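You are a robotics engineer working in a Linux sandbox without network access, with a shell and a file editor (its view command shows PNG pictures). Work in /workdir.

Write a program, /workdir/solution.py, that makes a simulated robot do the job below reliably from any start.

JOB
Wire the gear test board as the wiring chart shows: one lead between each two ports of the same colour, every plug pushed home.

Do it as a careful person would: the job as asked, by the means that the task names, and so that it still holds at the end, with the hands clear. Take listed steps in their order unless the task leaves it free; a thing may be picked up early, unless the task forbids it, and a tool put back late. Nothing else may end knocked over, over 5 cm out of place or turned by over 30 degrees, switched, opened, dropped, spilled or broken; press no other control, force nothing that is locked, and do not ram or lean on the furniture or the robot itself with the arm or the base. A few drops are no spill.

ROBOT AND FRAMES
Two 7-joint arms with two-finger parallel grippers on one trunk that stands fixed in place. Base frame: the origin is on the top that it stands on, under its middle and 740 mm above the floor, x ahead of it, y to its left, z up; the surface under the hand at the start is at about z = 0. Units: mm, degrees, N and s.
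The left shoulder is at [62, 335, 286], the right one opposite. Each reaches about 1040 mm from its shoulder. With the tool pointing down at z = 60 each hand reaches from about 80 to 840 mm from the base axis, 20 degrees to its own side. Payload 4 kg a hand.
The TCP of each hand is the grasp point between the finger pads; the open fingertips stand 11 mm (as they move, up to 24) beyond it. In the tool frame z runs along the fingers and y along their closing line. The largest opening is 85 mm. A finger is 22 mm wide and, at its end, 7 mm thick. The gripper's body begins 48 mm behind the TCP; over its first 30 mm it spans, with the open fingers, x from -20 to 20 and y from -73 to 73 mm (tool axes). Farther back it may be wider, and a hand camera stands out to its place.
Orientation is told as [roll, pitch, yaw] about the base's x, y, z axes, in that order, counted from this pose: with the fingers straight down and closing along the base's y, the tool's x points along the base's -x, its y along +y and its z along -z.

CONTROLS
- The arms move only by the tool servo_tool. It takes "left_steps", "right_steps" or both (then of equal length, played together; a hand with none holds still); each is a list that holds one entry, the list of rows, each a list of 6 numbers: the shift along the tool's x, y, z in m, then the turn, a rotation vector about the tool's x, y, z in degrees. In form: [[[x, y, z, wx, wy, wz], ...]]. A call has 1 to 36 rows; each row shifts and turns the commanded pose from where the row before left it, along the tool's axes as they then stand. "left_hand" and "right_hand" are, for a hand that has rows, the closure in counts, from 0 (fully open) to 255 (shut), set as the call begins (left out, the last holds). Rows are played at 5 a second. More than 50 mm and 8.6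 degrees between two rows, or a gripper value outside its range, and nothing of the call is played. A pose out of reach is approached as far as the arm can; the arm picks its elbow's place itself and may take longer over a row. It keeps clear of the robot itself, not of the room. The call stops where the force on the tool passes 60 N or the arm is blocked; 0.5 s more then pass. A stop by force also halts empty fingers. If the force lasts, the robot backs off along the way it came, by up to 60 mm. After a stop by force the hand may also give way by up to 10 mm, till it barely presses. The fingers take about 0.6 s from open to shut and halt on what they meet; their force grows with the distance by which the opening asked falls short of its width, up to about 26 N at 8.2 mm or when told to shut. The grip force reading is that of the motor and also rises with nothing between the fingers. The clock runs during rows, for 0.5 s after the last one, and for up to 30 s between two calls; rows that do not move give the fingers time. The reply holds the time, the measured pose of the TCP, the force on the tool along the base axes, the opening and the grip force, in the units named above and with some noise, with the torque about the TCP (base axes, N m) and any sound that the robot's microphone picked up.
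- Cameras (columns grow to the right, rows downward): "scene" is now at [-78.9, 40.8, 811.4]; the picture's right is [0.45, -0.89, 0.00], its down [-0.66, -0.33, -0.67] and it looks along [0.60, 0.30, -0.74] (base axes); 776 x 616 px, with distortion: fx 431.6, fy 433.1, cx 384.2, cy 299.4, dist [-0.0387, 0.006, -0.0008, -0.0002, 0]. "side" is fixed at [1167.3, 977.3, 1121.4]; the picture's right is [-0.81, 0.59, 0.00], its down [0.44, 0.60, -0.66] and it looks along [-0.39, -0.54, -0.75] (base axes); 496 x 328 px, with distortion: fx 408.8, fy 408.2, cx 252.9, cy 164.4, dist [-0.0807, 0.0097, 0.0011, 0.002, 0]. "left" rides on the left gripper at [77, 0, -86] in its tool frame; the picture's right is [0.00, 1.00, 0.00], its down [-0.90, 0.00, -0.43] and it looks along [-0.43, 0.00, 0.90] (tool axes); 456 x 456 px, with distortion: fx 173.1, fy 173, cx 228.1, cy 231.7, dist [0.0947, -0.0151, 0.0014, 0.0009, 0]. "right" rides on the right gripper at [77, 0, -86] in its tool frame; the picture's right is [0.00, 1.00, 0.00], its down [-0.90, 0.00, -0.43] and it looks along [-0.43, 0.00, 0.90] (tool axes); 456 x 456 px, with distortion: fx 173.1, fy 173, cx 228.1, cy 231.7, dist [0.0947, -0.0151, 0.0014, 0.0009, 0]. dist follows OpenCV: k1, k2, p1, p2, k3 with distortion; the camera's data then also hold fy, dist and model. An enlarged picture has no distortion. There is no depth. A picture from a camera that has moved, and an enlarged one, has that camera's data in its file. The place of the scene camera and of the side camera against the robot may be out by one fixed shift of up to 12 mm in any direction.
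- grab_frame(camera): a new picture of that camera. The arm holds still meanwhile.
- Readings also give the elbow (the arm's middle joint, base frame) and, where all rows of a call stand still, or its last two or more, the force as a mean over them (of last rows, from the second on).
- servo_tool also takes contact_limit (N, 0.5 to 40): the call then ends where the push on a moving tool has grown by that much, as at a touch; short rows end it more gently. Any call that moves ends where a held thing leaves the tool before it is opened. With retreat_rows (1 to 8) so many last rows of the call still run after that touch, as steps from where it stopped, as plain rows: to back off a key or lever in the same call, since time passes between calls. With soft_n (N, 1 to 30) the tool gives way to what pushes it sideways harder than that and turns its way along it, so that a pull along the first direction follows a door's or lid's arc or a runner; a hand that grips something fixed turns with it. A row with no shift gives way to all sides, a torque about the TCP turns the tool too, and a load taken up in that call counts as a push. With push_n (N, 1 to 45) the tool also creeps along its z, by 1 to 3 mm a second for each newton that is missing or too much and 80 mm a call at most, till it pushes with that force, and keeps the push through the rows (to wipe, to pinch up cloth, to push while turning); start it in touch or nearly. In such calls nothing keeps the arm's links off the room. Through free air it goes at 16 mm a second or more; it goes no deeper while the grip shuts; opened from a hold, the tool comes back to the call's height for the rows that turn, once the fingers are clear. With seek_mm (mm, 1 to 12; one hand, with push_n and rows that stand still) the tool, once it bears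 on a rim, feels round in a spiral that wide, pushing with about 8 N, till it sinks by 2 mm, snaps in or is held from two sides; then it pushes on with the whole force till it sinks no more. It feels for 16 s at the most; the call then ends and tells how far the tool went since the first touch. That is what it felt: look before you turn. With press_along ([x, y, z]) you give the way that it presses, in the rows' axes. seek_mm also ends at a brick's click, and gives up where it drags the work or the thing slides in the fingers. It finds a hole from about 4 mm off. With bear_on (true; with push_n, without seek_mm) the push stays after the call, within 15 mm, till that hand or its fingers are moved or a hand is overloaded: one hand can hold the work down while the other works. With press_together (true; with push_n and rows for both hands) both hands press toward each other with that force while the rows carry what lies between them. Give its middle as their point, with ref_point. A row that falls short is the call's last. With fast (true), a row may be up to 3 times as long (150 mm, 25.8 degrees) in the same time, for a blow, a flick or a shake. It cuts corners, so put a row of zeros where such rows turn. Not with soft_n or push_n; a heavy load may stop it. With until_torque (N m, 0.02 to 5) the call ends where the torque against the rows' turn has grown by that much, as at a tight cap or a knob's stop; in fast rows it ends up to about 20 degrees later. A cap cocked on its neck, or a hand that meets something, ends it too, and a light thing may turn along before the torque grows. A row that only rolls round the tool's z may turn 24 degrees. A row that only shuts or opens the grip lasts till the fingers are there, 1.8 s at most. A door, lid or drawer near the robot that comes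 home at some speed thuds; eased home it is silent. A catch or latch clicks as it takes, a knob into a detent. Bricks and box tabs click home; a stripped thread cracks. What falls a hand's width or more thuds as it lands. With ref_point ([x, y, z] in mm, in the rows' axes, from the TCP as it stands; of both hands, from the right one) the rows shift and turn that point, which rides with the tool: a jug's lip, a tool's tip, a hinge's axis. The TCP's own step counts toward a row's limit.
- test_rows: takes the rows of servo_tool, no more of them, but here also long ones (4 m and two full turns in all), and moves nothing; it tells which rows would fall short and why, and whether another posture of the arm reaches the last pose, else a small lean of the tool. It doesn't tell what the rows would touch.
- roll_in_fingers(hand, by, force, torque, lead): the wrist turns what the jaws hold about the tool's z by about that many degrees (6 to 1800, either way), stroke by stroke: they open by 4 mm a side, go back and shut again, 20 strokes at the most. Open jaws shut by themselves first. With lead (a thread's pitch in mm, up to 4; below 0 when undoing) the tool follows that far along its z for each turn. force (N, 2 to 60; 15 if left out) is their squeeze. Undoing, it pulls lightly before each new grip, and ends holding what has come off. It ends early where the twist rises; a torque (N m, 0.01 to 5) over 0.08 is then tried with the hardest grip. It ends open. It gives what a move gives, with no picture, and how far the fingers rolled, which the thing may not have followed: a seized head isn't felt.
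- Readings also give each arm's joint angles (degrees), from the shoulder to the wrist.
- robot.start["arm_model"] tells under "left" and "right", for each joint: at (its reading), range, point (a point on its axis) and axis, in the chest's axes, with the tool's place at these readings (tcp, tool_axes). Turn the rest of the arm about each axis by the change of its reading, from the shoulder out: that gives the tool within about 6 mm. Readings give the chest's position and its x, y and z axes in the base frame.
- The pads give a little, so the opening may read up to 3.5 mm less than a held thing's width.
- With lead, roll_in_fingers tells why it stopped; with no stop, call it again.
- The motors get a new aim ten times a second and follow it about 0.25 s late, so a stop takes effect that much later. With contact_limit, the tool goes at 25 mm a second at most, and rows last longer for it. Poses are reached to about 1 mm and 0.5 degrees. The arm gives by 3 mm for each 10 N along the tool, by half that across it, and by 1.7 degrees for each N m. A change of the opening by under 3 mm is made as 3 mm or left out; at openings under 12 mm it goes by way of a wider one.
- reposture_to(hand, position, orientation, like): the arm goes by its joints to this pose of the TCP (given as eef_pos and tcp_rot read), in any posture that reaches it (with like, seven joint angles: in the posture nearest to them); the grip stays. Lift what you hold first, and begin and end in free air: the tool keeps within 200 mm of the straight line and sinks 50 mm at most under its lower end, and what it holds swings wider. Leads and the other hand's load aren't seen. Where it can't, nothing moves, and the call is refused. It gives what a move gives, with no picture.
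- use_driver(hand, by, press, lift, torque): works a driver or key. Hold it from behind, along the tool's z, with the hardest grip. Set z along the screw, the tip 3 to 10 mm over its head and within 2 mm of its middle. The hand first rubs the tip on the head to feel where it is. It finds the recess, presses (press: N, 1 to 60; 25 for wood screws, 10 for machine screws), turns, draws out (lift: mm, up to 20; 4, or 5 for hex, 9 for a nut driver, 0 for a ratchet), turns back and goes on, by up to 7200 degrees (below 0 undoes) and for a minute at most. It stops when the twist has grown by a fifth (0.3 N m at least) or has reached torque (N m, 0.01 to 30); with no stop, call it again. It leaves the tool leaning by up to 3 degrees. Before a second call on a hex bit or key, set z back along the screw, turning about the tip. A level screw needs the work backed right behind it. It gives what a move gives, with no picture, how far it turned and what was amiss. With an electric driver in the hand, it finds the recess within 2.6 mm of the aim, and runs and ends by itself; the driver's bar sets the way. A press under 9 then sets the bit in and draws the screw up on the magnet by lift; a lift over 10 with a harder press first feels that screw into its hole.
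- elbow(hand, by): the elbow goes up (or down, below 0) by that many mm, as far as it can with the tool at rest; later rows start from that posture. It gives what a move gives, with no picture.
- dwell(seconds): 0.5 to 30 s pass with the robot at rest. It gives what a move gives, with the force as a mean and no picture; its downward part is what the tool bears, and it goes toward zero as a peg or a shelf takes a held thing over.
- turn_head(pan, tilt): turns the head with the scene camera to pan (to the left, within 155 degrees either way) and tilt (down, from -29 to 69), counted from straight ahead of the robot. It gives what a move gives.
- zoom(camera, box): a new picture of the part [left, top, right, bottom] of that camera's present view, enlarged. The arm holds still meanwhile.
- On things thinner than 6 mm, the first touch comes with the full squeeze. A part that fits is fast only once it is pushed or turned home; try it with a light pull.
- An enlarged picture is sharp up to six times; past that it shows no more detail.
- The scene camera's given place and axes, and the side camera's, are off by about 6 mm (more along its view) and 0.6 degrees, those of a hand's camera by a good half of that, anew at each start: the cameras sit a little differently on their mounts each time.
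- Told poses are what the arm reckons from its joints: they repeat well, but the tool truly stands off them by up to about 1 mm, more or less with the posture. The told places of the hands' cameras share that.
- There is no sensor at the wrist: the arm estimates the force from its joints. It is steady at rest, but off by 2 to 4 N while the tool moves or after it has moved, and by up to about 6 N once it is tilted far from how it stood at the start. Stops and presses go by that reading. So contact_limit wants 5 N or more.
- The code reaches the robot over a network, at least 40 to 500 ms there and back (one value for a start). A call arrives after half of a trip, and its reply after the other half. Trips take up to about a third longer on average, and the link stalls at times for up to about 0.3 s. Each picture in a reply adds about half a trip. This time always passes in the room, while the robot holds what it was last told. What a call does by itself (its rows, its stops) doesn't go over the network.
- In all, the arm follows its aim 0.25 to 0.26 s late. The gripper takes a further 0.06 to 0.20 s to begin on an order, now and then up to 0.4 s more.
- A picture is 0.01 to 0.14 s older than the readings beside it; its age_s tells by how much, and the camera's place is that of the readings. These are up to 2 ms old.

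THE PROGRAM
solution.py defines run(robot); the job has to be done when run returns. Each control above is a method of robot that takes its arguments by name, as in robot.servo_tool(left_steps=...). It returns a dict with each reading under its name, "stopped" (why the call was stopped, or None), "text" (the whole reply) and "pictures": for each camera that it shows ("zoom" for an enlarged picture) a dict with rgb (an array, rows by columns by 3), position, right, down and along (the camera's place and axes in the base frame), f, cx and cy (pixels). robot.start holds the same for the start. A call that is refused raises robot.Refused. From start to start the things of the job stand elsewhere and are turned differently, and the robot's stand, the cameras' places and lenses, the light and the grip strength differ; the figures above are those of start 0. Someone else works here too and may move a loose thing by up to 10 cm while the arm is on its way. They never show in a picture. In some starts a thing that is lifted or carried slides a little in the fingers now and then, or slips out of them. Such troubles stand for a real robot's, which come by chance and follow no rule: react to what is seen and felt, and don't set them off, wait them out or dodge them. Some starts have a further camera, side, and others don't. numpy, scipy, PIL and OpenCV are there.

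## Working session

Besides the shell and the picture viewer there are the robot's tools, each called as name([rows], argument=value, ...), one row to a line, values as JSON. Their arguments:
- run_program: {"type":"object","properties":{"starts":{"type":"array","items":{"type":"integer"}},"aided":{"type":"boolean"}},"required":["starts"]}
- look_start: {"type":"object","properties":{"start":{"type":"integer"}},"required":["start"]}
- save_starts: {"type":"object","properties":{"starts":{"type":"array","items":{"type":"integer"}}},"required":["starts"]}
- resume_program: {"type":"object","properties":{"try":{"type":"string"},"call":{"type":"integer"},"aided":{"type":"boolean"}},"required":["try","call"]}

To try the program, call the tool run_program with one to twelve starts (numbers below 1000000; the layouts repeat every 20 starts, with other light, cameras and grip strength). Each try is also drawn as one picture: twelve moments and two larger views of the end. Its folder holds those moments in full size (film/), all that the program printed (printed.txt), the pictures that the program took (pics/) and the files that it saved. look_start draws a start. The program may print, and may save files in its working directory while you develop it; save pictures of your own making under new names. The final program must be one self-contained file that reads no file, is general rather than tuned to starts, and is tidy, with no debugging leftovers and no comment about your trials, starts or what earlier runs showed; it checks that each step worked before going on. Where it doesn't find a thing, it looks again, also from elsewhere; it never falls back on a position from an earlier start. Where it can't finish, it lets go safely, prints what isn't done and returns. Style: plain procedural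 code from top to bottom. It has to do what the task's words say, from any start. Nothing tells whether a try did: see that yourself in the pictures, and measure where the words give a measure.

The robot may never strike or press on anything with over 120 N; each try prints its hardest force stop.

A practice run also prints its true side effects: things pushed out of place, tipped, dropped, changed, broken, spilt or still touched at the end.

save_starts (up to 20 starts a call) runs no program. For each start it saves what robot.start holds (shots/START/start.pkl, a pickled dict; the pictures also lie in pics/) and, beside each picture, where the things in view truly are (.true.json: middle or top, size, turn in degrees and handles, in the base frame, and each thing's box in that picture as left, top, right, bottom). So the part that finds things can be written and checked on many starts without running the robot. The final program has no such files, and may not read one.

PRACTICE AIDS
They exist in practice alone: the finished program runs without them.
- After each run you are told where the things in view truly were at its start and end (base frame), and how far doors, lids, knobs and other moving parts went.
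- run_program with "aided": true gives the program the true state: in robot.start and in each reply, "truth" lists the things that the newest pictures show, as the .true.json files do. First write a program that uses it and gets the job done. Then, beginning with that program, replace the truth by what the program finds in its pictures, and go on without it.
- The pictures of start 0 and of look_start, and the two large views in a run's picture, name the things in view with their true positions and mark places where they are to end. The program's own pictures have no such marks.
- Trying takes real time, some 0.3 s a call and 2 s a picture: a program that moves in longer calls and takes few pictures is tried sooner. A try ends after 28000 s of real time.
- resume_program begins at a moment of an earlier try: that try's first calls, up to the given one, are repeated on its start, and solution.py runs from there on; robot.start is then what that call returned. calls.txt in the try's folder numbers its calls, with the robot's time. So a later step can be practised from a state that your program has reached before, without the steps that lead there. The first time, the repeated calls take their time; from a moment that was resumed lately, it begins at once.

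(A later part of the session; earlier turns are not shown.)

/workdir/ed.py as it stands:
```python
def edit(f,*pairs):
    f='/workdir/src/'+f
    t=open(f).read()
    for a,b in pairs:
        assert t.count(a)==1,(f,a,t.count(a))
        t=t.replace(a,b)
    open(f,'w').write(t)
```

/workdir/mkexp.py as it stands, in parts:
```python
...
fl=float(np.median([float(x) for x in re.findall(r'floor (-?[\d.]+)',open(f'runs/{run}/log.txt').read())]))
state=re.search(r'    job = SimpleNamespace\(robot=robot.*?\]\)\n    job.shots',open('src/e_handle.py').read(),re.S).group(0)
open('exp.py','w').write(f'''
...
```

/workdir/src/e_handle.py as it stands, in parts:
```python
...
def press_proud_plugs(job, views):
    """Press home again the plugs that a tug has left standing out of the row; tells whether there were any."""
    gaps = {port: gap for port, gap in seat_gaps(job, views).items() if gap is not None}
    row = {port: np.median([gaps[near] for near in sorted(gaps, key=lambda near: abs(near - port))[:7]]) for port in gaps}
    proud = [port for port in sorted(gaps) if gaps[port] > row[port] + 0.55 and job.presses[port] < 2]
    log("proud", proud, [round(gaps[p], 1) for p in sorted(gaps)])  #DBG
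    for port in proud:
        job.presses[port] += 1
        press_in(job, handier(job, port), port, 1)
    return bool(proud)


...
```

```bash
cd /workdir && python - <<'E'
from ed import edit
edit('e_handle.py',("""    row = {port: np.median([gaps[near] for near in sorted(gaps, key=lambda near: abs(near - port))[:7]]) for port in gaps}
""","""    nearest = {port: sorted(gaps, key=lambda near: abs(near - port))[:7] for port in gaps}
    row = {port: np.median([gaps[near] for near in nearest[port]]) for port in gaps}
"""))
E
python build.py final && awk 'length>120 {print FNR": "length}' solution.py; grep -n -i -E "debug|DBG|log\(|open\(|imwrite|truth|trial|start [0-9]" solution.py; python -m pyflakes solution.py 2>&1 | head; sed -n 1,470p solution.py
```

```text
1336 lines
576:        colour = np.log(np.median(colours_at(clearest_view(views, centre), centre + across)[0][0], 0) + 25)
1031:        return np.log(colours_at(view, points)[0].mean(0)[:, 2] + 30)
1056:    score = np.percentile(np.log((rim + 20) / (inside + 20)), 30, axis=1)
python3.13: No module named pyflakes
"""Wire the gear test board: one lead between each two ports of the same colour.

The hand cameras find the board and are calibrated on its port rings, whose colours give the pairs. Before each
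plug, the table is surveyed and the cables are traced, so that both ends of one lead go to one pair. A plug is taken
by its barrel, checked in the fingers, pushed in till it snaps, and checked in its port.

Lengths are in mm, angles in degrees, places in the robot's base frame.
"""
import itertools
from collections import Counter
from contextlib import suppress
from types import SimpleNamespace

import cv2
import numpy as np
from scipy.ndimage import map_coordinates
from scipy.optimize import least_squares, minimize
from scipy.spatial.distance import cdist
from scipy.spatial.transform import Rotation

# The board: its ports stand in one row on an upright face that looks away from the robot.
PORT_SPACING = np.array([0, 55, 87, 142, 174, 206, 261, 316, 348, 403, 458, 490, 522, 554, 609, 664.0])
PORT_HEIGHT = 30.0
RING_RADIUS = 10.6
MECH_PORT, MECH_ROLL = 15, 22.0  # the rear mech stands over this port; the hand gets by it rolled to the side

# A lead: pin, white barrel and black boot at either end of a black cable.
PLUG_RADIUS = 5.5
BARREL_HALF = 13.0
PLUG_HALF = 23.0
SEAT_GAP = 0.6  # between the face and the barrel of a plug that is home
CABLE_RADIUS = 1.5
CABLE_LENGTH = 290.0
CABLE_STEP = 4.0  # between the points of a traced cable
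UNTRACED = 40.0  # the cost of pairing two ends between which no cable was traced
CABLE_GRIP = 8.0  # the cost of taking a lead by its cable rather than by its plug

# The robot.
HANDS = ("left", "right")
SHOULDER = {"left": np.array([62.0, 335.0, 286.0]), "right": np.array([62.0, -335.0, 286.0])}
UPPER_ARM, FOREARM, WRIST_TO_TCP = 421.0, 314.4, 309.5
JOINT_STIFFNESS = np.array([3750.0] * 4 + [237.0] * 3)  # N m per radian
WORKING_POSTURE = [0, 25, 0, 60, 0, 95, 0]
FINGERTIP = 23.8  # how far the nearly shut fingers reach beyond the TCP
FINGER_HALF, FINGER_THICKNESS = 11.0, 7.0
FINGER_SLOPE = 0.06  # the fingertips stay more than this far below the middle of a hand camera's picture
CAMERA_PLACE = np.array([77.0, 0.0, -86.0])
CAMERA_AXES = np.array([[0.0, 1.0, 0.0], [-0.903, 0.0, -0.43], [-0.43, 0.0, 0.903]]).T
# The hand's outline: the corners of its cross-sections (tool z, half width in x, in y), its camera and its rear box.
HAND_OUTLINE = np.array(
    [(i * x, j * y, z) for i in (-1, 1) for j in (-1, 0, 1) for z, x, y in
     ((22, 11, 20), (-10, 13, 38), (-48, 17, 66), (-78, 21, 66), (-102, 38, 38), (-170, 38, 38), (-220, 60, 60))]
    + [CAMERA_PLACE + corner for corner in itertools.product((-25, 25), repeat=3)]
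    + list(itertools.product([-56], (-22, 0, 22), (-84, -123))))

LOOK_HEIGHT = 120.0  # of the TCP, for a close look and for moves with the hand empty
CARRY_HEIGHT = 75.0
FIRM_PUSH = 28.0  # N

UP = np.array([0.0, 0.0, 1.0])


# ---------------------------------------------------------------- cameras

def heading(angle):
    """The level unit vector at an angle from the base's x axis."""
    angle = np.radians(angle)
    return np.stack([np.cos(angle), np.sin(angle), 0 * angle], -1)


def wrap(angle):
    return (angle + 180.0) % 360.0 - 180.0


def make_view(picture, mount):
    """A picture with its camera's pose, corrected by the mount's turn and shift."""
    told = Rotation.from_matrix(np.array([picture[k] for k in ("right", "down", "along")], float).T).as_matrix()
    return SimpleNamespace(
        picture=picture, rgb=np.asarray(picture["rgb"], np.float32), f=picture["f"],
        middle=np.array([picture["cx"], picture["cy"]]), finger_row=picture["cy"] + FINGER_SLOPE * picture["f"],
        eye=np.array(picture["position"], float) + told @ mount[3:],
        axes=told @ Rotation.from_rotvec(mount[:3], degrees=True).as_matrix())


def project(view, points):
    local = (np.asarray(points, float) - view.eye) @ view.axes
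    return view.middle + view.f * local[..., :2] / np.maximum(local[..., 2:], 1e-3)


def in_picture(view, pixels, margin=1.0):
    return ((pixels > margin) & (pixels < np.array(view.rgb.shape[1::-1]) - 1 - margin)).all(-1)


def colours_at(view, points):
    """The picture's colours at a table of points, and which of them it shows."""
    pixels = project(view, points).astype(np.float32)
    rgb = cv2.remap(view.rgb, pixels[..., 0], pixels[..., 1], cv2.INTER_LINEAR, borderMode=cv2.BORDER_REPLICATE)
    return rgb, in_picture(view, pixels)


def slide_to_height(eye, points, height):
    """Where the sight lines from the eye through the points reach a height."""
    points = np.asarray(points, float)
    return eye + (points - eye) * (height - eye[2]) / (points[..., 2:] - eye[2])


def level_grid(corner, size, height, scale=1.0):
    x, y = np.meshgrid(np.arange(0, size[0], 1 / scale), np.arange(0, size[1], 1 / scale), indexing="ij")
    return np.stack([x + corner[0], y + corner[1], np.full_like(x, height)], -1)


def disc(diameter):
    return cv2.getStructuringElement(cv2.MORPH_ELLIPSE, (int(diameter) | 1,) * 2)


# ---------------------------------------------------------------- the board

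def make_board(x, y, z, yaw):
    origin, out, along = np.array([x, y, z]), heading(yaw), heading(yaw + 90)
    return SimpleNamespace(origin=origin, yaw=yaw, out=out, along=along, ports=origin + PORT_SPACING[:, None] * along)


def spot_board(views):
    """The board's rough pose from the row of coloured rings, or None."""
    corner, size = (300, -500), (500, 1400)
    grid = level_grid(corner, size, PORT_HEIGHT)
    rings = np.zeros(size, np.float32)
    for view in views:
        rgb, shown = colours_at(view, grid)
        chroma = cv2.blur(rgb.max(-1) - rgb.min(-1), (2, 3))
        inner = np.minimum(np.roll(chroma, 7, 1), np.roll(chroma, -7, 1))
        outer = np.maximum(np.roll(chroma, 15, 1), np.roll(chroma, -15, 1))
        rings = np.maximum(rings, np.clip((inner - outer) / 35, 0, 1) * shown)
    rings = cv2.GaussianBlur(rings, (0, 0), 1.5)
    best = (0.0,)
    for yaw in np.arange(-15, 15.01, 0.5):
        shifts = np.rint(PORT_SPACING[:, None] * heading(yaw + 90)[:2]).astype(int)
        total = sum(np.roll(rings, -shift, (0, 1)) for shift in shifts)
        i, j = np.unravel_index(total.argmax(), size)
        best = max(best, (total[i, j], corner[0] + i, corner[1] + j, yaw))
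    return make_board(best[1], best[2], PORT_HEIGHT, best[3]) if best[0] > 5 else None


def fit_ring(view, centre, board):
    """The middle of a port's ring in the board's face and the ring's colour, or None."""
    angles = np.linspace(0, 2 * np.pi, 72, endpoint=False)
    unit = np.stack([np.cos(angles), np.sin(angles)], -1)
    spokes = unit @ np.array([board.along, UP])
    nearby = centre + np.mgrid[-12:12.1:1.5, -18:18.1:1.5].reshape(2, -1).T @ np.array([board.along, UP])
    inside, outside = (colours_at(view, nearby[:, None] + reach * spokes[::3])[0] for reach in (7.3, 13))
    spread, contrast = (np.linalg.norm(rgb - np.median(inside, 1)[:, None], axis=2) for rgb in (inside, outside))
    centre = nearby[np.argmax(np.percentile(contrast, 25, axis=1) - 2 * np.percentile(spread, 85, axis=1))]
    radius = RING_RADIUS
    for span in (3.5, 2.5, 1.5):
        radii = np.arange(radius - span, radius + span, 0.1)
        profiles, shown = colours_at(view, centre + spokes[:, None] * radii[:, None])
        if not shown.all():
            return None
        colour = np.median(colours_at(view, centre + 7.3 * spokes[None])[0][0], 0)
        face = np.median(profiles[:, -1], 0)
        contrast = np.linalg.norm(colour - face)
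        if contrast < 25:
            return None
        share = (profiles - face) @ (colour - face) / contrast ** 2
        edge = []
        for k in np.flatnonzero(np.linalg.norm(profiles[:, -1] - face, axis=1) < 0.3 * contrast):
            for j in np.flatnonzero((share[k, :-1] >= 0.5) & (share[k, 1:] < 0.5))[-1:]:
                edge.append(unit[k] * (radii[j] + 0.1 * (share[k, j] - 0.5) / (share[k, j] - share[k, j + 1])))
        if len(edge) < 25:
            return None
        fit = least_squares(lambda c: np.linalg.norm(edge - c[:2], axis=1) - c[2], [0, 0, radius],
                            loss="soft_l1", f_scale=0.1)
        centre = centre + fit.x[0] * board.along + fit.x[1] * UP
        radius = float(np.clip(fit.x[2], RING_RADIUS - 1, RING_RADIUS + 1))
    return (centre, colour) if len(edge) > 45 and np.median(abs(fit.fun)) < 0.2 else None


def cheapest_pairing(cost, items):
    """The way of pairing up the items with the lowest total cost: (total, pairs)."""
    best = [np.inf, []]
    floor = {i: min((cost[i][j] for j in items if j != i), default=0) / 2 for i in items}

    def extend(rest, total, pairs):
        if not rest:
            best[:] = total, pairs
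            return
        for mate in sorted(rest[1:], key=lambda j: cost[rest[0]][j]):
            others = [i for i in rest[1:] if i != mate]
            subtotal = total + cost[rest[0]][mate]
            if subtotal + sum(floor[i] for i in others) < best[0] - 1e-6:
                extend(others, subtotal, pairs + [(rest[0], mate)])

    extend(sorted(items, key=floor.get), 0.0, [])
    return best


# ---------------------------------------------------------------- the leads

def make_plug(place, yaw):
    """A plug whose boot points toward yaw; its cable's path and the lead's other plug are filled in once known."""
    return SimpleNamespace(place=place, yaw=wrap(yaw), cable=None, mate=None, doubt=UNTRACED, hidden=False)


def table_map(views, board, corner, size, scale):
    """The table from above, at the plugs' height: how dark, how black (cable, boot) and how white (barrel)."""
    grid = level_grid(corner, size, PLUG_RADIUS, scale)
    in_front = (grid - board.origin) @ board.out > 9
    layers, weight = np.zeros((3,) + in_front.shape, np.float32), np.zeros(in_front.shape, np.float32)
    for view in views:
        rgb, shown = colours_at(view, grid)
        shown &= in_front & (project(view, grid)[..., 1] < view.finger_row)
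        if not shown.any():
            continue
        rgb[~shown] = np.median(rgb[shown], 0)
        ground = cv2.medianBlur(rgb.astype(np.uint8), int(45 * scale) | 1) + np.float32(1)
        red, blue = rgb[..., 0] + 1, rgb[..., 2] + 1
        shade = red / cv2.morphologyEx(red, cv2.MORPH_CLOSE, disc(15 * scale))
        greyer = blue / red - ground[..., 2] / ground[..., 0]
        dark = (0.75 - shade) / 0.4
        black = np.minimum(dark, np.maximum((greyer - 0.02) / 0.15, (0.3 - shade) / 0.1))
        white = np.minimum((greyer - 0.05) / 0.17, (blue / ground[..., 2] - 0.75) / 0.4)
        trust = np.minimum(cv2.distanceTransform(shown.astype(np.uint8), cv2.DIST_L2, 3), 10 * scale)
        layers += trust * np.clip([dark, black, white], 0, 1)
        weight += trust
    dark, black, white = layers / np.maximum(weight, 1e-3)
    line = np.where((weight > 0) | ~in_front, np.minimum(cv2.GaussianBlur(dark, (0, 0), 0.7 * scale) / 0.8, 1), 0.55)
    return SimpleNamespace(dark=dark, black=black, white=white, line=line,
                           corner=np.array(corner[:2], float), scale=scale, eye=views[0].eye)


def read_map(table, layer, points):
    cells = (np.asarray(points)[..., :2] - table.corner) * table.scale
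    return map_coordinates(layer, np.moveaxis(cells, -1, 0), order=1)


def plug_points(places, yaws, along, across):
    """Points of plugs: along counts from the barrel's middle toward the boot."""
    along, across = (v.ravel()[:, None] for v in np.meshgrid(along, across))
    yaws = np.asarray(yaws, float)[..., None]
    return np.asarray(places)[..., None, :2] + along * heading(yaws)[..., :2] + across * heading(yaws + 90)[..., :2]


def plug_likeness(table, places, yaws, step=4.0):
    """How much the map looks like a plug at these places, with its boot toward these yaws."""
    def mean(layer, along, across):
        return read_map(table, layer, plug_points(places, yaws, along, across)).mean(-1)

    length = np.arange(-12, 12.1, step)
    barrel = mean(table.white, length, [-4.6, -2.5, 0, 2.5, 4.6])
    flanks = mean(table.white, length, [-6.6, 6.6])
    ends = mean(table.white, [-14.5, 14.5], [-4.5, -3, 3, 4.5])
    boot = mean(table.dark, [14.5, 16, 17.5], [-2.5, 0, 2.5]) + mean(table.dark, [19, 21], [-1.2, 1.2])
    return barrel - 0.35 * flanks - 0.35 * ends + 0.25 * boot


def settle_plug(table, place, yaw):
    """The best fit near a rough one."""
    start = np.array([place[0], place[1], yaw])
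    fit = minimize(lambda v: -plug_likeness(table, v[:2], v[2], 2.0), start, method="Nelder-Mead",
                   options=dict(initial_simplex=start + np.vstack([np.zeros(3), np.diag([1.5, 1.5, 5])]), xatol=0.05))
    seen, axis = np.array([fit.x[0], fit.x[1], PLUG_RADIUS]), heading(fit.x[2])
    # The barrel's ends are seen by their upper rims, which seem shifted away from the camera.
    slant = (table.eye - seen) @ axis / (table.eye[2] - PLUG_RADIUS)
    plug = make_plug(seen + 0.8 * PLUG_RADIUS * slant * axis, fit.x[2])
    plug.seen, plug.likeness = seen, -fit.fun
    return plug


def find_plugs(table):
    """The plugs that lie on the table."""
    white = cv2.morphologyEx((table.white > 0.5).astype(np.uint8), cv2.MORPH_CLOSE, disc(5 * table.scale))
    stride = max(1, int(table.scale))
    core = cv2.erode(white, disc(5 * table.scale))[::stride, ::stride]
    near_dark = cv2.dilate(table.dark, np.ones((int(33 * table.scale),) * 2))[::stride, ::stride] > 0.7
    places = np.argwhere((core > 0) & near_dark) * stride / table.scale + table.corner
    places = places[::1 + len(places) // 6000]
    if not len(places):
        return []
    yaws = np.arange(-180, 180, 10.0)
    scores = np.array([plug_likeness(table, places, np.full(len(places), yaw), 6.0) for yaw in yaws])
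    best, turn = scores.max(0), yaws[scores.argmax(0)]
    plugs = []
    while best.max() > 0.6:
        k = best.argmax()
        plug = settle_plug(table, places[k], turn[k])
        offsets = places - plug.seen[:2]
        best[(abs(offsets @ heading(plug.yaw)[:2]) < 20) & (abs(offsets @ heading(plug.yaw + 90)[:2]) < 7.5)] = 0
        best[k] = 0
        if plug.likeness > 0.92 and all(np.linalg.norm(plug.place - p.place) > 8 for p in plugs):
            plugs.append(plug)
    return plugs


def boot_end(plug):
    return plug.place + PLUG_HALF * heading(plug.yaw)


def follow_cable(table, plug):
    """Follow the dark line from a plug's boot; each step yields the length and the best paths, yaws and costs."""
    turns, start = np.array([0, -4, 4, -9, 9, -15, 15, -23, 23.0]), boot_end(plug)
    paths = np.array([[start + side * heading(plug.yaw + 90)] for side in (0, -1, 1, -2.5, 2.5)])
    yaws, costs, bends = np.full(len(paths), float(plug.yaw)), np.zeros(len(paths)), np.zeros(len(paths))
    for length in np.arange(CABLE_STEP, CABLE_LENGTH + 40, CABLE_STEP):
        parents = np.repeat(np.arange(len(paths)), len(turns))
        turn = np.tile(turns, len(paths))
        yaws = yaws[parents] + turn
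        tips = paths[parents, -1] + CABLE_STEP * heading(yaws)
        tips[:, 2] = CABLE_RADIUS + (start[2] - CABLE_RADIUS) * (1 + np.cos(np.pi * min(length / 110, 1))) / 2
        seen = slide_to_height(table.eye, np.stack([tips, (tips + paths[parents, -1]) / 2]), PLUG_RADIUS)
        cover = np.maximum(read_map(table, table.line, seen), 0.6 * read_map(table, table.white, seen)).mean(0)
        costs = costs[parents] + 2 * (1 - cover) ** 2 + (turn / 28) ** 2 + ((turn - bends[parents]) / 30) ** 2
        order = np.argsort(costs)
        cells = np.rint(np.column_stack([tips[order, :2] / 1.5, yaws[order] / 8])).astype(int)
        keep = order[np.sort(np.unique(cells @ [1 << 24, 1 << 12, 1], return_index=True)[1])][:250]
        paths = np.concatenate([paths[parents[keep]], tips[keep, None]], 1)
        yaws, costs, bends = yaws[keep], costs[keep], 0.5 * bends[parents[keep]] + 0.5 * turn[keep]
        yield length, paths, yaws, costs


def trace_cable(table, plug, plugs):
    """Where a plug's cable may end: {index among the plugs: (cost, path)}."""
    boots, boot_yaws = np.reshape([boot_end(p) for p in plugs], (-1, 3)), np.array([p.yaw for p in plugs])
    ends = {}
    for length, paths, yaws, costs in follow_cable(table, plug):
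        if length > CABLE_LENGTH - 70 and plugs:
            gaps = paths[:, -1, None, :2] - boots[:, :2]
            short = (gaps * heading(boot_yaws)[:, :2]).sum(-1)
            miss = np.hypot((gaps * heading(boot_yaws + 90)[:, :2]).sum(-1), np.maximum(abs(short) - CABLE_STEP / 2, 0))
            askew = abs(wrap(yaws[:, None] + 180 - boot_yaws))
            excess = length + short - CABLE_LENGTH
            totals = (costs[:, None] + (miss / 2) ** 2 + (askew / 20) ** 2
                      + 3 * np.log1p((excess / 6) ** 2) + (excess / 20) ** 2)
            for j in np.flatnonzero(miss.min(0) < 10):
                k = totals[:, j].argmin()
                if totals[k, j] < ends.get(j, (np.inf,))[0]:
                    ends[j] = (totals[k, j], paths[k])
    return ends


def hidden_mate(table, plug):
    """The plug that is not seen but has to lie where a plug's cable runs out."""
    paths, yaws = next(step[1:3] for step in follow_cable(table, plug) if step[0] >= CABLE_LENGTH)
    mate = make_plug(np.append((paths[0, -1] + PLUG_HALF * heading(yaws[0]))[:2], PLUG_RADIUS), yaws[0] + 180)
    mate.cable, mate.mate, mate.hidden = paths[0, ::-1], plug, True
    return mate


# ---------------------------------------------------------------- moving the arms

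def tool_axes(yaw, roll=0.0, lean=0.0):
    """Fingers down with the camera toward yaw; the wrist rolls to the right of that way and leans toward it."""
    return Rotation.from_euler("ZXY", [yaw, roll, lean], degrees=True).as_matrix() * [1, -1, -1]


def tool_angles(axes):
    return Rotation.from_matrix(axes * [1, -1, -1]).as_euler("ZXY", degrees=True)


def measured_pose(job, hand):
    turn = Rotation.from_euler("xyz", job.reading[hand + "_tcp_rot"], degrees=True)
    return np.array(job.reading[hand + "_eef_pos"], float), turn.as_matrix() * [-1, 1, -1]


def rows_through(pose, waypoints):
    """Servo rows from a pose through waypoints (place, axes, mm per row)."""
    place, axes = pose
    rows = []
    for goal, goal_axes, step in waypoints:
        angles, goal_angles = tool_angles(axes), tool_angles(goal_axes)
        count = int(np.ceil(max(np.linalg.norm(goal - place) / step, abs(goal_angles - angles).sum() / 8, 1)))
        for next_place, next_angles in zip(np.linspace(place, goal, count + 1)[1:],
                                           np.linspace(angles, goal_angles, count + 1)[1:]):
            next_axes = tool_axes(*next_angles)
            turn = Rotation.from_matrix(axes.T @ next_axes).as_rotvec(degrees=True)
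            rows.append([float(v) for v in (*(next_place - place) @ axes / 1000, *turn)])
            place, axes = next_place, next_axes
    return rows


def grip_counts(opening):
    return int(np.clip(round(190 - (opening - 21.6) / 0.37), 0, 255)) if opening > 0 else 255


def move(job, hand, waypoints, opening=None, loaded=False, **options):
    """Move a hand through waypoints; tells whether it went all the way without a stop."""
    rows = rows_through(job.aim[hand], waypoints)
    if opening is not None:
        options[hand + "_hand"] = grip_counts(opening)
    for first in range(0, len(rows), 36):
        job.reading = job.robot.servo_tool(**{hand + "_steps": [rows[first:first + 36]]}, **options)
        job.snaps += "snap" in job.reading["text"]
        if job.reading["stopped"]:
            job.aim[hand] = measured_pose(job, hand)
            return False
    (goal, goal_axes, _), (place, axes) = waypoints[-1], measured_pose(job, hand)
    miss = np.linalg.norm(place - goal)
    turn = Rotation.from_matrix(goal_axes.T @ axes).as_rotvec()
    # Rows count from the commanded pose; in free air the readings are let in to keep it from drifting.
    share = 0.0 if loaded else 1.0 if miss > 2.5 else 0.4
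    job.aim[hand] = goal + share * (place - goal), goal_axes @ Rotation.from_rotvec(share * turn).as_matrix()
    return loaded or miss < 8


def set_fingers(job, hand, opening):
    return move(job, hand, [(*job.aim[hand], 1)] * 3, opening=opening, loaded=True)


def lift(job, hand, height, step=25, **options):
    place, axes = job.aim[hand]
    return place[2] > height - 1 or move(job, hand, [(np.append(place[:2], height), axes, step)], **options)


def board_point(job, out, along, height):
    """The point so far in front of the board's face, so far along it from its first port, and so high."""
    return np.append((job.board.origin + out * job.board.out + along * job.board.along)[:2], height)


def board_coordinates(job, points):
    offsets = np.asarray(points) - job.board.origin
    return offsets @ job.board.out, offsets @ job.board.along


def arm_margin(job, hand, place, axes):
    """How many mm the arm has to spare at a pose: of its reach, and between its upper arm and the chart."""
    reach = place - WRIST_TO_TCP * axes[:, 2] - SHOULDER[hand]
    distance, level = np.linalg.norm(reach), np.linalg.norm(reach[:2])
    wrist_turn = wrap(tool_angles(axes)[0] - np.degrees(np.arctan2(reach[1], reach[0])))
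    if distance > UPPER_ARM + FOREARM or abs(wrist_turn) > 150:
        return -100.0
    bend = np.arccos((UPPER_ARM ** 2 + distance ** 2 - FOREARM ** 2) / (2 * UPPER_ARM * distance))
    rise = np.arctan2(reach[2], level) + bend
    upper_arm = np.append(np.cos(rise) * reach[:2] / level, np.sin(rise))
    chart_edge = np.linspace(board_point(job, -245, 60, 333), board_point(job, -245, 620, 333), 40) - SHOULDER[hand]
    gaps = chart_edge - np.clip(chart_edge @ upper_arm, 0, UPPER_ARM)[:, None] * upper_arm
    return min(716 - distance, np.linalg.norm(gaps, axis=1).min() - 60)


def hand_is_clear(job, place, axes):
    """Whether the hand at a pose keeps off the board, the gear parts on it, the chart and the next bench."""
    points = place + HAND_OUTLINE @ axes.T
    out, along = board_coordinates(job, points)
    on_board = (along > -45) & (along < 730)
    tops = np.max([64 * (on_board & (out < 4)), 92 * (on_board & (out < -3)), 116 * (on_board & (out < -10)),
                   184 * ((out < -11) & (abs(along - PORT_SPACING[MECH_PORT]) < 25)),
                   (on_board & (out < -90)) * (75 - 1.76 * (out + 90)), 300 * (along > 830)], axis=0)
    return not ((tops > 0) & (points[:, 2] < tops)).any()


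def make_way(job, hand):
    """Take the other hand aside, so that this one can work in front of the board."""
    other = HANDS[hand == "left"]
    if job.working == other:
        lift(job, other, LOOK_HEIGHT + 40)
        aside = board_point(job, 50, 640, 340) if other == "left" else board_point(job, 30, -260, 340)
        move(job, other, [(aside, tool_axes(0), 45)])
    job.working = hand


def go_to(job, hand, place, axes, opening=None):
    """Bring the empty hand to a pose in the free air in front of the board."""
    make_way(job, hand)
    lift(job, hand, LOOK_HEIGHT)
    return move(job, hand, [(place, axes, 40)], opening=opening)


def arm_give(job, hand, point, force):
    """The shift (mm) and turn (radians) by which the aim has to lead for the hand to push so at a point."""
    model = job.robot.start["arm_model"][hand]
    frame, shift = np.array(job.reading["chest axes"], float).T, np.array(job.reading["chest position"], float)
    tcp = measured_pose(job, hand)[0]
```

```bash
cd /workdir && sed -n 470,860p solution.py
```

```text
    tcp = measured_pose(job, hand)[0]
    give = np.zeros((2, 3))
    for pivot, axis, start, angle, stiffness in zip(model["point"], model["axis"], model["at"],
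                                                    job.reading[hand + "_joint angles"], JOINT_STIFFNESS):
        pivot, axis = frame @ pivot + shift, frame @ axis
        twist = np.cross(axis, point - pivot) @ force / 1000 / stiffness
        give += twist * np.array([np.cross(axis, tcp - pivot), axis])
        turn = Rotation.from_rotvec(axis * (angle - start), degrees=True).as_matrix()
        frame, shift = turn @ frame, turn @ (shift - pivot) + pivot
    return give


def take_view(job, hand, box):
    reply = job.robot.zoom(camera=hand, box=[int(v) for v in box])
    return make_view(reply["pictures"]["zoom"], job.mount[hand])


def view_of(job, hand, point, half):
    """An enlarged picture round a point, half so many of the camera's pixels wide."""
    place, axes = measured_pose(job, hand)
    local = ((point - place) @ axes - CAMERA_PLACE) @ CAMERA_AXES
    camera = job.robot.start["pictures"][hand]
    pixel = np.array([camera["cx"], camera["cy"]]) + camera["f"] * local[:2] / local[2]
    pixel = np.clip(np.rint(pixel), half, np.array(camera["rgb"].shape[1::-1]) - half)
    return take_view(job, hand, [*(pixel - half), *(pixel + half)])


# ---------------------------------------------------------------- getting ready

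def raise_arms(job):
    """Both hands go up and to their own sides, with the cameras outward and the elbows on top."""
    for hand in HANDS:
        place, axes = measured_pose(job, hand)
        climb = np.array([0, 0, 440 - place[2]]) @ axes / 1000
        job.reading = job.robot.servo_tool(**{hand + "_steps": [[[*map(float, climb / 8), 0, 0, 0]] * 8]})
    choices = (0, 0, 440), (-70, 80, 480), (70, 0, 390), (0, -100, 480)
    for (ahead, aside, height), hand in itertools.product(choices, ("right", "left")):
        place = [520 + ahead, 335 + aside, height] if hand == "left" else [470 + ahead, -350 - aside, height]
        if hand not in job.aim:
            with suppress(job.robot.Refused):
                job.reading = job.robot.reposture_to(hand=hand, position=place, orientation=[0, 0, 180],
                                                     like=WORKING_POSTURE)
                job.aim[hand] = measured_pose(job, hand)
    return len(job.aim) == len(HANDS)


def find_board(job):
    """Look for the row of ports with the left hand's camera, from one place after another."""
    for place in ([630, 260, 300], [680, 335, 250], [560, 150, 330], [540, 450, 350]):
        move(job, "left", [(np.array(place, float), tool_axes(0), 40)])
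        job.board = spot_board([take_view(job, "left", [left, 90, left + 240, 330]) for left in (0, 216)])
        if job.board:
            return True
    return False


def calibrate(job, hand):
    """Fit the hand camera's mount and the board's pose to the port rings, seen from several sides."""
    stations = {"left": ((110, 590, 150, 0), (75, 520, 130, -40), (75, 470, 130, 40), (125, 330, 220, 0),
                         (70, 215, 115, 0)),
                "right": ((75, -45, 130, -40), (105, 35, 150, 0), (60, 140, 125, 40), (60, 110, 115, 0))}[hand]
    sightings = []
    for out, along, height, yaw in stations:
        place, axes = board_point(job, out, along, height), tool_axes(job.board.yaw + yaw)
        if arm_margin(job, hand, place, axes) < 0 or not go_to(job, hand, place, axes, opening=90):
            continue
        view = view_of(job, hand, board_point(job, 0, along - out * np.tan(np.radians(yaw)), PORT_HEIGHT), 100)
        for port, centre in enumerate(job.board.ports):
            ring = fit_ring(view, centre, job.board)
            if ring:
                sightings.append((view, port, project(view, ring[0])))
    if len(sightings) < 6:
        return False

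    def errors(guess):
        board = make_board(*guess[6:])
        views = {id(view): make_view(view.picture, guess[:6]) for view, _, _ in sightings}
        misses = [(project(views[id(view)], board.ports[port]) - pixel) / view.f
                  * np.linalg.norm(board.ports[port] - view.eye) / 0.3 for view, port, pixel in sightings]
        return np.concatenate([np.ravel(misses), guess[:3] / 0.5, guess[3:6] / 4, [(guess[8] - PORT_HEIGHT) / 0.3]])

    fit = least_squares(errors, [*job.mount[hand], *job.board.origin, job.board.yaw], loss="soft_l1")
    job.mount[hand], job.board_for[hand] = fit.x[:6], make_board(*fit.x[6:])
    if hand == "left":
        job.board = job.board_for[hand]
    return np.median(abs(fit.fun)) < 2


# ---------------------------------------------------------------- surveying and planning

def overview(job):
    """Pictures of the ports and all the leads from one point high above; it differs after a poor survey."""
    out, along, height = ((100, 320, 345), (95, 240, 325), (95, 400, 345))[job.poor_surveys % 3]
    go_to(job, "left", board_point(job, out, along, height), tool_axes(job.board.yaw, lean=-8), opening=90)
    return [take_view(job, "left", [left, 72, left + 184, 256]) for left in (0, 136, 272)]


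def clearest_view(views, point):
    return min(views, key=lambda view: abs(project(view, point)[0] - view.rgb.shape[1] / 2))


def pair_ports(job, views):
    """The pairs of ports whose rings have the same colour."""
    across = np.array([-8.5, -7.5, -6.5, 6.5, 7.5, 8.5])[None, :, None] * job.board.along
    tints = []
    for centre in job.board.ports:
        colour = np.log(np.median(colours_at(clearest_view(views, centre), centre + across)[0][0], 0) + 25)
        tints.append(colour - colour.mean())
    cost = np.linalg.norm(np.array(tints)[:, None] - tints, axis=-1)
    pairs = sorted(tuple(sorted(pair)) for pair in cheapest_pairing(cost, range(len(tints)))[1])
    return pairs


def standing_out(view, board, port):
    """How far a plug in a port stands out beyond its seat, or None where the port is empty."""
    depths = np.arange(12, 48, 0.25)
    across = np.array([-1.5, 0, 1.5])[:, None, None] * board.along
    rgb, shown = colours_at(view, board.ports[port] + across + depths[:, None] * board.out)
    red, blue = rgb.mean(0)[:, 0], rgb.mean(0)[:, 2]
    edge = 28 + int(np.argmax([blue[k - 10:k].mean() - blue[k:k + 10].mean() for k in range(28, len(depths) - 28)]))
    barrel, boot = np.median(blue[edge - 28:edge - 4]), np.median(red[edge + 6:edge + 28])
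    # The boot hides the barrel's end up to its own upper edge.
    end = slide_to_height(view.eye, board.ports[port] + depths[edge] * board.out, board.origin[2] + 3.8)
    gap = (end - board.origin) @ board.out - 2 * BARREL_HALF - SEAT_GAP
    is_plug = barrel > 2 * boot and barrel > 0.66 * np.median(red[edge - 28:edge - 4])
    return gap if shown.all() and is_plug and gap < 11 else None


def same_plug(one, other, distance=6, turn=15):
    return np.linalg.norm(one.place - other.place) < distance and abs(wrap(one.yaw - other.yaw)) < turn


def ported_points(job, outs):
    """Points along the plugs that are in ports, so far in front of the board's face."""
    points = [job.board.ports[port] + out * job.board.out for port in job.seated | job.unseated for out in outs]
    return np.reshape(points, (-1, 3))


def loose_plugs(job, table):
    """The plugs in a map, without those in the ports and without what lies beyond the table's edge."""
    ported = slide_to_height(table.eye, ported_points(job, (8, 14, 20, 25)), PLUG_RADIUS)
    return [plug for plug in find_plugs(table) if board_coordinates(job, plug.place)[0] < 310
            and not (np.linalg.norm(ported - plug.seen, axis=1) < 6).any()]


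def pairing_costs(job, plugs, anchors, traces):
    """How unlike the two ends of one lead any two of the loose plugs and half-wired ports are."""
    # One more item stands in for an end that is not seen.
    cost = np.full((len(traces) + len(traces) % 2,) * 2, UNTRACED)
    for i, ends in enumerate(traces):
        for j, (value, _) in ends.items():
            back = traces[j].get(i, (UNTRACED,))[0] if i < len(plugs) else value
            cost[i, j] = cost[j, i] = min((min(value, UNTRACED) + min(back, UNTRACED)) / 2, min(value, back) + 4)
    for (i, one), (j, other) in itertools.permutations(enumerate(plugs), 2):
        gap = other.place - one.place
        if abs(wrap(one.yaw - other.yaw)) < 8 and abs(gap @ heading(one.yaw)) < 6 and 32 < np.linalg.norm(gap) < 44:
            cost[i, j] -= 4
        if any(same_plug(one, a) and same_plug(other, b) for lead in job.leads for a, b in (lead, lead[::-1])):
            cost[i, j] -= 4
    for (i, plug), (j, port) in itertools.product(enumerate(plugs), enumerate(anchors, len(plugs))):
        if job.partner[port] in job.tails and same_plug(plug, job.tails[job.partner[port]], 15, 40):
            cost[i, j] = cost[j, i] = cost[i, j] - 4
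    return cost


def ported_plug(job, port):
    return make_plug(job.board.ports[port] + BARREL_HALF * job.board.out, job.board.yaw)


def survey(job, views):
    """Note the loose leads as pairs of plugs, and the loose ends of half-wired leads by the ports they go to."""
    table = job.table = table_map(views, job.board, board_point(job, -20, -180, 0), (400, 960), 1.0)
    plugs, taken = loose_plugs(job, table), job.seated | job.unseated
    anchors = [port for port in taken if job.partner[port] not in taken]
    traces = [trace_cable(table, plug, plugs) for plug in plugs + [ported_plug(job, port) for port in anchors]]
    cost = pairing_costs(job, plugs, anchors, traces)
    pairs = [tuple(sorted(pair)) for pair in cheapest_pairing(cost, range(len(cost)))[1]]
    sure = [pair for pair in pairs if cost[pair] < UNTRACED - 2]
    # With all the plugs in sight, the two ends that are left over belong together.
    if len(plugs) + len(taken) == len(job.partner) and len(sure) >= len(pairs) - 1:
        sure = pairs
    else:
        job.poor_surveys += 1
    job.plugs, job.leads, job.tails = plugs, [], {}
    for i, j in sure:
        if i >= len(plugs) or j >= len(traces):
            continue
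        cable = traces[i][j][1] if j in traces[i] else traces[j][i][1][::-1] if i in traces[j] else None
        plugs[i].cable = cable
        if j < len(plugs):
            plugs[j].cable = None if cable is None else cable[::-1]
            plugs[i].mate, plugs[j].mate = plugs[j], plugs[i]
            plugs[i].doubt = plugs[j].doubt = cost[i, j]
            job.leads.append((plugs[i], plugs[j]))
        else:
            plugs[i].mate = ported_plug(job, anchors[j - len(plugs)])
            job.tails[job.partner[anchors[j - len(plugs)]]] = plugs[i]


def miswired(job, port):
    """Whether the cables from a port and from its partner run to two loose plugs rather than to each other."""
    if not job.leads or not {port, job.partner[port]} <= job.seated:
        return False
    ones, others = (trace_cable(job.table, ported_plug(job, end), job.plugs) for end in (port, job.partner[port]))
    return any(job.plugs[i].mate is job.plugs[j] and ones[i][0] + others[j][0] < job.plugs[i].doubt - 2
               for i, j in itertools.product(ones, others))


def loop_line(job, pair):
    """Roughly where the cable of a wired pair of ports will run, seen from above."""
    first, last = PORT_SPACING[list(pair)]
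    turn = np.linspace(0, np.pi, 40)
    out = 36 + (140 - 0.2 * (last - first)) * np.sin(turn) ** 0.8
    along = (first + last) / 2 - (last - first) / 2 * np.sign(np.cos(turn)) * abs(np.cos(turn)) ** 0.6
    return job.board.origin + out[:, None] * job.board.out + along[:, None] * job.board.along


def crowding(plug, line, room):
    """From 0 to 1, how close a line of points comes to a plug's barrel."""
    if line is None:
        return 0.0
    offsets = line[:, :2] - plug.place[:2]
    gaps = np.hypot(np.maximum(abs(offsets @ heading(plug.yaw)[:2] - 3) - 12, 0), offsets @ heading(plug.yaw + 90)[:2])
    return float(np.clip((room - gaps.min()) / (0.6 * room), 0, 1))


def plug_line(plug):
    return plug.place + np.linspace(-PLUG_HALF, PLUG_HALF, 9)[:, None] * heading(plug.yaw)


def hemmed_in(job, plug):
    """From 0 to 1, how little room other plugs and cables leave for the fingers at a plug."""
    others = [other for other in job.plugs if other is not plug]
    return max([crowding(plug, plug_line(other), 28) for other in others]
               + [crowding(plug, other.cable[:40], 14) for other in others if other.cable is not None], default=0.0)


def cables_cross(one, other):
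    return one.cable is not None and other.cable is not None and cdist(one.cable[:, :2], other.cable[:, :2]).min() < 5


def failures(job, plug):
    return sum(same_plug(plug, failed, 15, 30) for failed in job.setbacks)


def plan_next(job, leads, pairs):
    """The lead and pair of ports to wire next, in an order that drags little and keeps loose plugs uncovered."""
    loops = [loop_line(job, pair) for pair in pairs]
    own = np.zeros((len(leads), len(pairs)))
    covers = np.zeros((len(pairs), len(leads)))
    blocks = np.zeros((len(leads), len(leads)))
    for i, lead in enumerate(leads):
        middle = np.mean([board_coordinates(job, plug.place)[1] for plug in lead])
        for k, pair in enumerate(pairs):
            own[i, k] = ((middle - PORT_SPACING[list(pair)].mean()) / 70) ** 2
            covers[k, i] = 4 * sum(crowding(plug, loops[k], 32) for plug in lead)
        hemmed = min(hemmed_in(job, plug) for plug in lead)
        for j, other in enumerate(leads):
            if j != i:
                blocks[i, j] = 8 * hemmed * cables_cross(lead[0], other[0]) + 3 * sum(
                    crowding(plug, other[0].cable, 16) + sum(crowding(plug, plug_line(near), 24) for near in other)
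                    for plug in lead)
    setbacks = [3 * sum(failures(job, plug) for plug in lead) for lead in leads]
    known = {}

    def cheapest(left, open_pairs):
        if not left or not open_pairs:
            return 0.0, None, None
        if (left, open_pairs) not in known:
            options = []
            covered = covers[:, left].sum(1)
            for i in left:
                blocked = blocks[i, left].sum() + setbacks[i] * (len(left) == len(leads))
                rest = tuple(j for j in left if j != i)
                for k in open_pairs:
                    later = cheapest(rest, tuple(m for m in open_pairs if m != k))[0]
                    options.append((own[i, k] + covered[k] - covers[k, i] + blocked + 0.98 * later, i, k))
            known[left, open_pairs] = min(options)
        return known[left, open_pairs]

    _, i, k = cheapest(tuple(range(len(leads))), tuple(range(len(pairs))))
    return leads[i], pairs[k]


def first_plug(job, lead, pair):
    """Which plug of a lead goes first, and to which port of the pair, so that its cable does not cover the other."""
    ends = sorted(lead, key=lambda plug: board_coordinates(job, plug.place)[1])
    options = []
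    for plug, port, side in zip(ends, pair, (-1, 1)):
        away = side * (PORT_SPACING[port] - board_coordinates(job, plug.mate.place)[1])
        cost = (max(35 - away, 0) + 0.2 * max(away - 100, 0) + 50 * hemmed_in(job, plug)
                + 60 * failures(job, plug) + 200 * plug.hidden)
        options.append((cost, port, plug))
    return min(options, key=lambda option: option[:2])[:0:-1]


def next_task(job, looks):
    """The plug to take next and its port, or None for another look.

    A half-wired lead comes first, unless that keeps failing. A plug that two looks did not show is sought by its cable.
    """
    taken = job.seated | job.unseated
    pairs = [pair for pair in job.pairs if not set(pair) & taken]
    halves = [job.partner[port] for port in taken if job.partner[port] not in taken]
    port = min(halves, key=lambda port: job.tries[port], default=None)
    if halves and (job.tries[port] < 4 or not (job.leads and pairs)):
        if port in job.tails:
            return job.tails[port], port
        return (hidden_mate(job.table, ported_plug(job, job.partner[port])), port) if looks > 1 else None
    if job.leads and pairs:
        return first_plug(job, *plan_next(job, job.leads, pairs))
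    if job.plugs and pairs and looks > 1:
        plug = min(job.plugs, key=lambda plug: failures(job, plug))
        plug.mate = hidden_mate(job.table, plug)
        plug.cable = plug.mate.cable[::-1]
        return first_plug(job, (plug, plug.mate), pairs[0])
    return None


# ---------------------------------------------------------------- taking a plug and putting it down

def grasp_pose(stance, point, yaw, back=0.0):
    """The pose at which the fingertips touch the table round a point, or one drawn back from it."""
    axes = tool_axes(wrap(yaw + stance.flip), stance.roll, stance.lean)
    tip = np.append(point[:2], FINGER_HALF * abs(axes[2, 0]) + (FINGER_THICKNESS + 8.5) * abs(axes[2, 1]))
    return tip - (FINGERTIP + back) * axes[:, 2], axes


def can_take(job, stance, point, yaw):
    poses = [grasp_pose(stance, point, yaw, back) for back in (0, LOOK_HEIGHT - FINGERTIP)]
    poses.append((np.append(poses[0][0][:2], LOOK_HEIGHT), poses[0][1]))
    return all(arm_margin(job, stance.hand, *pose) > 0 and hand_is_clear(job, *pose) for pose in poses)


def port_axes(board, port, lean=0.0):
    return tool_axes(board.yaw, MECH_ROLL * (port == MECH_PORT), lean)


def port_margin(job, hand, port, lean=0.0):
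    return arm_margin(job, hand, board_point(job, 50, PORT_SPACING[port], 50), port_axes(job.board, port, lean))


def handier(job, port):
    return max(HANDS, key=lambda hand: port_margin(job, hand, port) + 15 * (hand == job.working))


def choose_stance(job, point, yaw, port):
    """How a hand can stand over a part of a lead, or None; from a direct stance it can go on to the port."""
    options = []
    rolls, leans = (0, -6, 6, -11, 11), (0, -9, 9, -17, 17, -25, 25, -33, 33)
    for hand, flip, roll, lean in itertools.product(HANDS, (0, 180), rolls, leans):
        stance = SimpleNamespace(hand=hand, flip=flip, roll=roll, lean=lean)
        if can_take(job, stance, point, yaw):
            spare = min(port_margin(job, hand, port), arm_margin(job, hand, *grasp_pose(stance, point, yaw)))
            stance.direct = flip == 0 and lean == 0 and spare > 0
            stance.cost = (3 * (not stance.direct) + flip / 180 + abs(lean) / 8 + abs(roll) / 4
                           - np.clip(spare, 0, 40) / 40 + 0.3 * (hand == "right"))
            options.append(stance)
    return min(options, key=lambda option: option.cost, default=None)


def close_look(job, stance, point, yaw):
    """A fine map of the table round a point, made from above it, and the loose plugs in it."""
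    go_to(job, stance.hand, *grasp_pose(stance, point, yaw, LOOK_HEIGHT - FINGERTIP), opening=45)
    table = table_map([view_of(job, stance.hand, point, 60)], job.board, point - 65, (130, 130), 3.0)
    return table, loose_plugs(job, table)


def finger_room(job, point, yaw, opening, plugs):
    """How far the fingers round a point stay from these loose plugs and from the plugs in the ports."""
    loose = np.reshape([plug_line(plug)[1:-1] for plug in plugs], (-1, 3))
    room = np.inf
    for bodies, thickness in ((ported_points(job, (5, 15, 25, 33)), 16), (loose, FINGER_THICKNESS)):
        offsets = bodies - point
        along = np.maximum(abs(offsets @ heading(yaw)) - FINGER_HALF, 0)
        across = np.maximum(abs(offsets @ heading(yaw + 90)) - opening / 2 - thickness, 0)
        room = min(room, np.hypot(along, across).min(initial=np.inf) - PLUG_RADIUS)
    return room


def plug_grips(job, stance, table, plug, others):
    """The grips along a plug at which the fingers meet no other plug, each with a cost for the cables they meet."""
    def blackness(along, across):
        points = plug_points(plug.seen, plug.yaw, along, across)
        return min((read_map(table, table.black, points) > 0.6).sum() / 12, 1.0)

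    # Near a port that is taken, a cable beside the plug hangs in the air and would be caught between the fingers.
    out, offset = board_coordinates(job, plug.place)
    aloft = out < 110 and any(abs(offset - PORT_SPACING[port]) < 25 + out / 4 for port in job.seated | job.unseated)
    # A cable across the plug's front would be lifted with it, unless the plug is first drawn out from under it.
    crossings = [at for at in range(-33, 9) if blackness([at - 1, at, at + 1], np.arange(-5, 5.1)) > 0.55]
```

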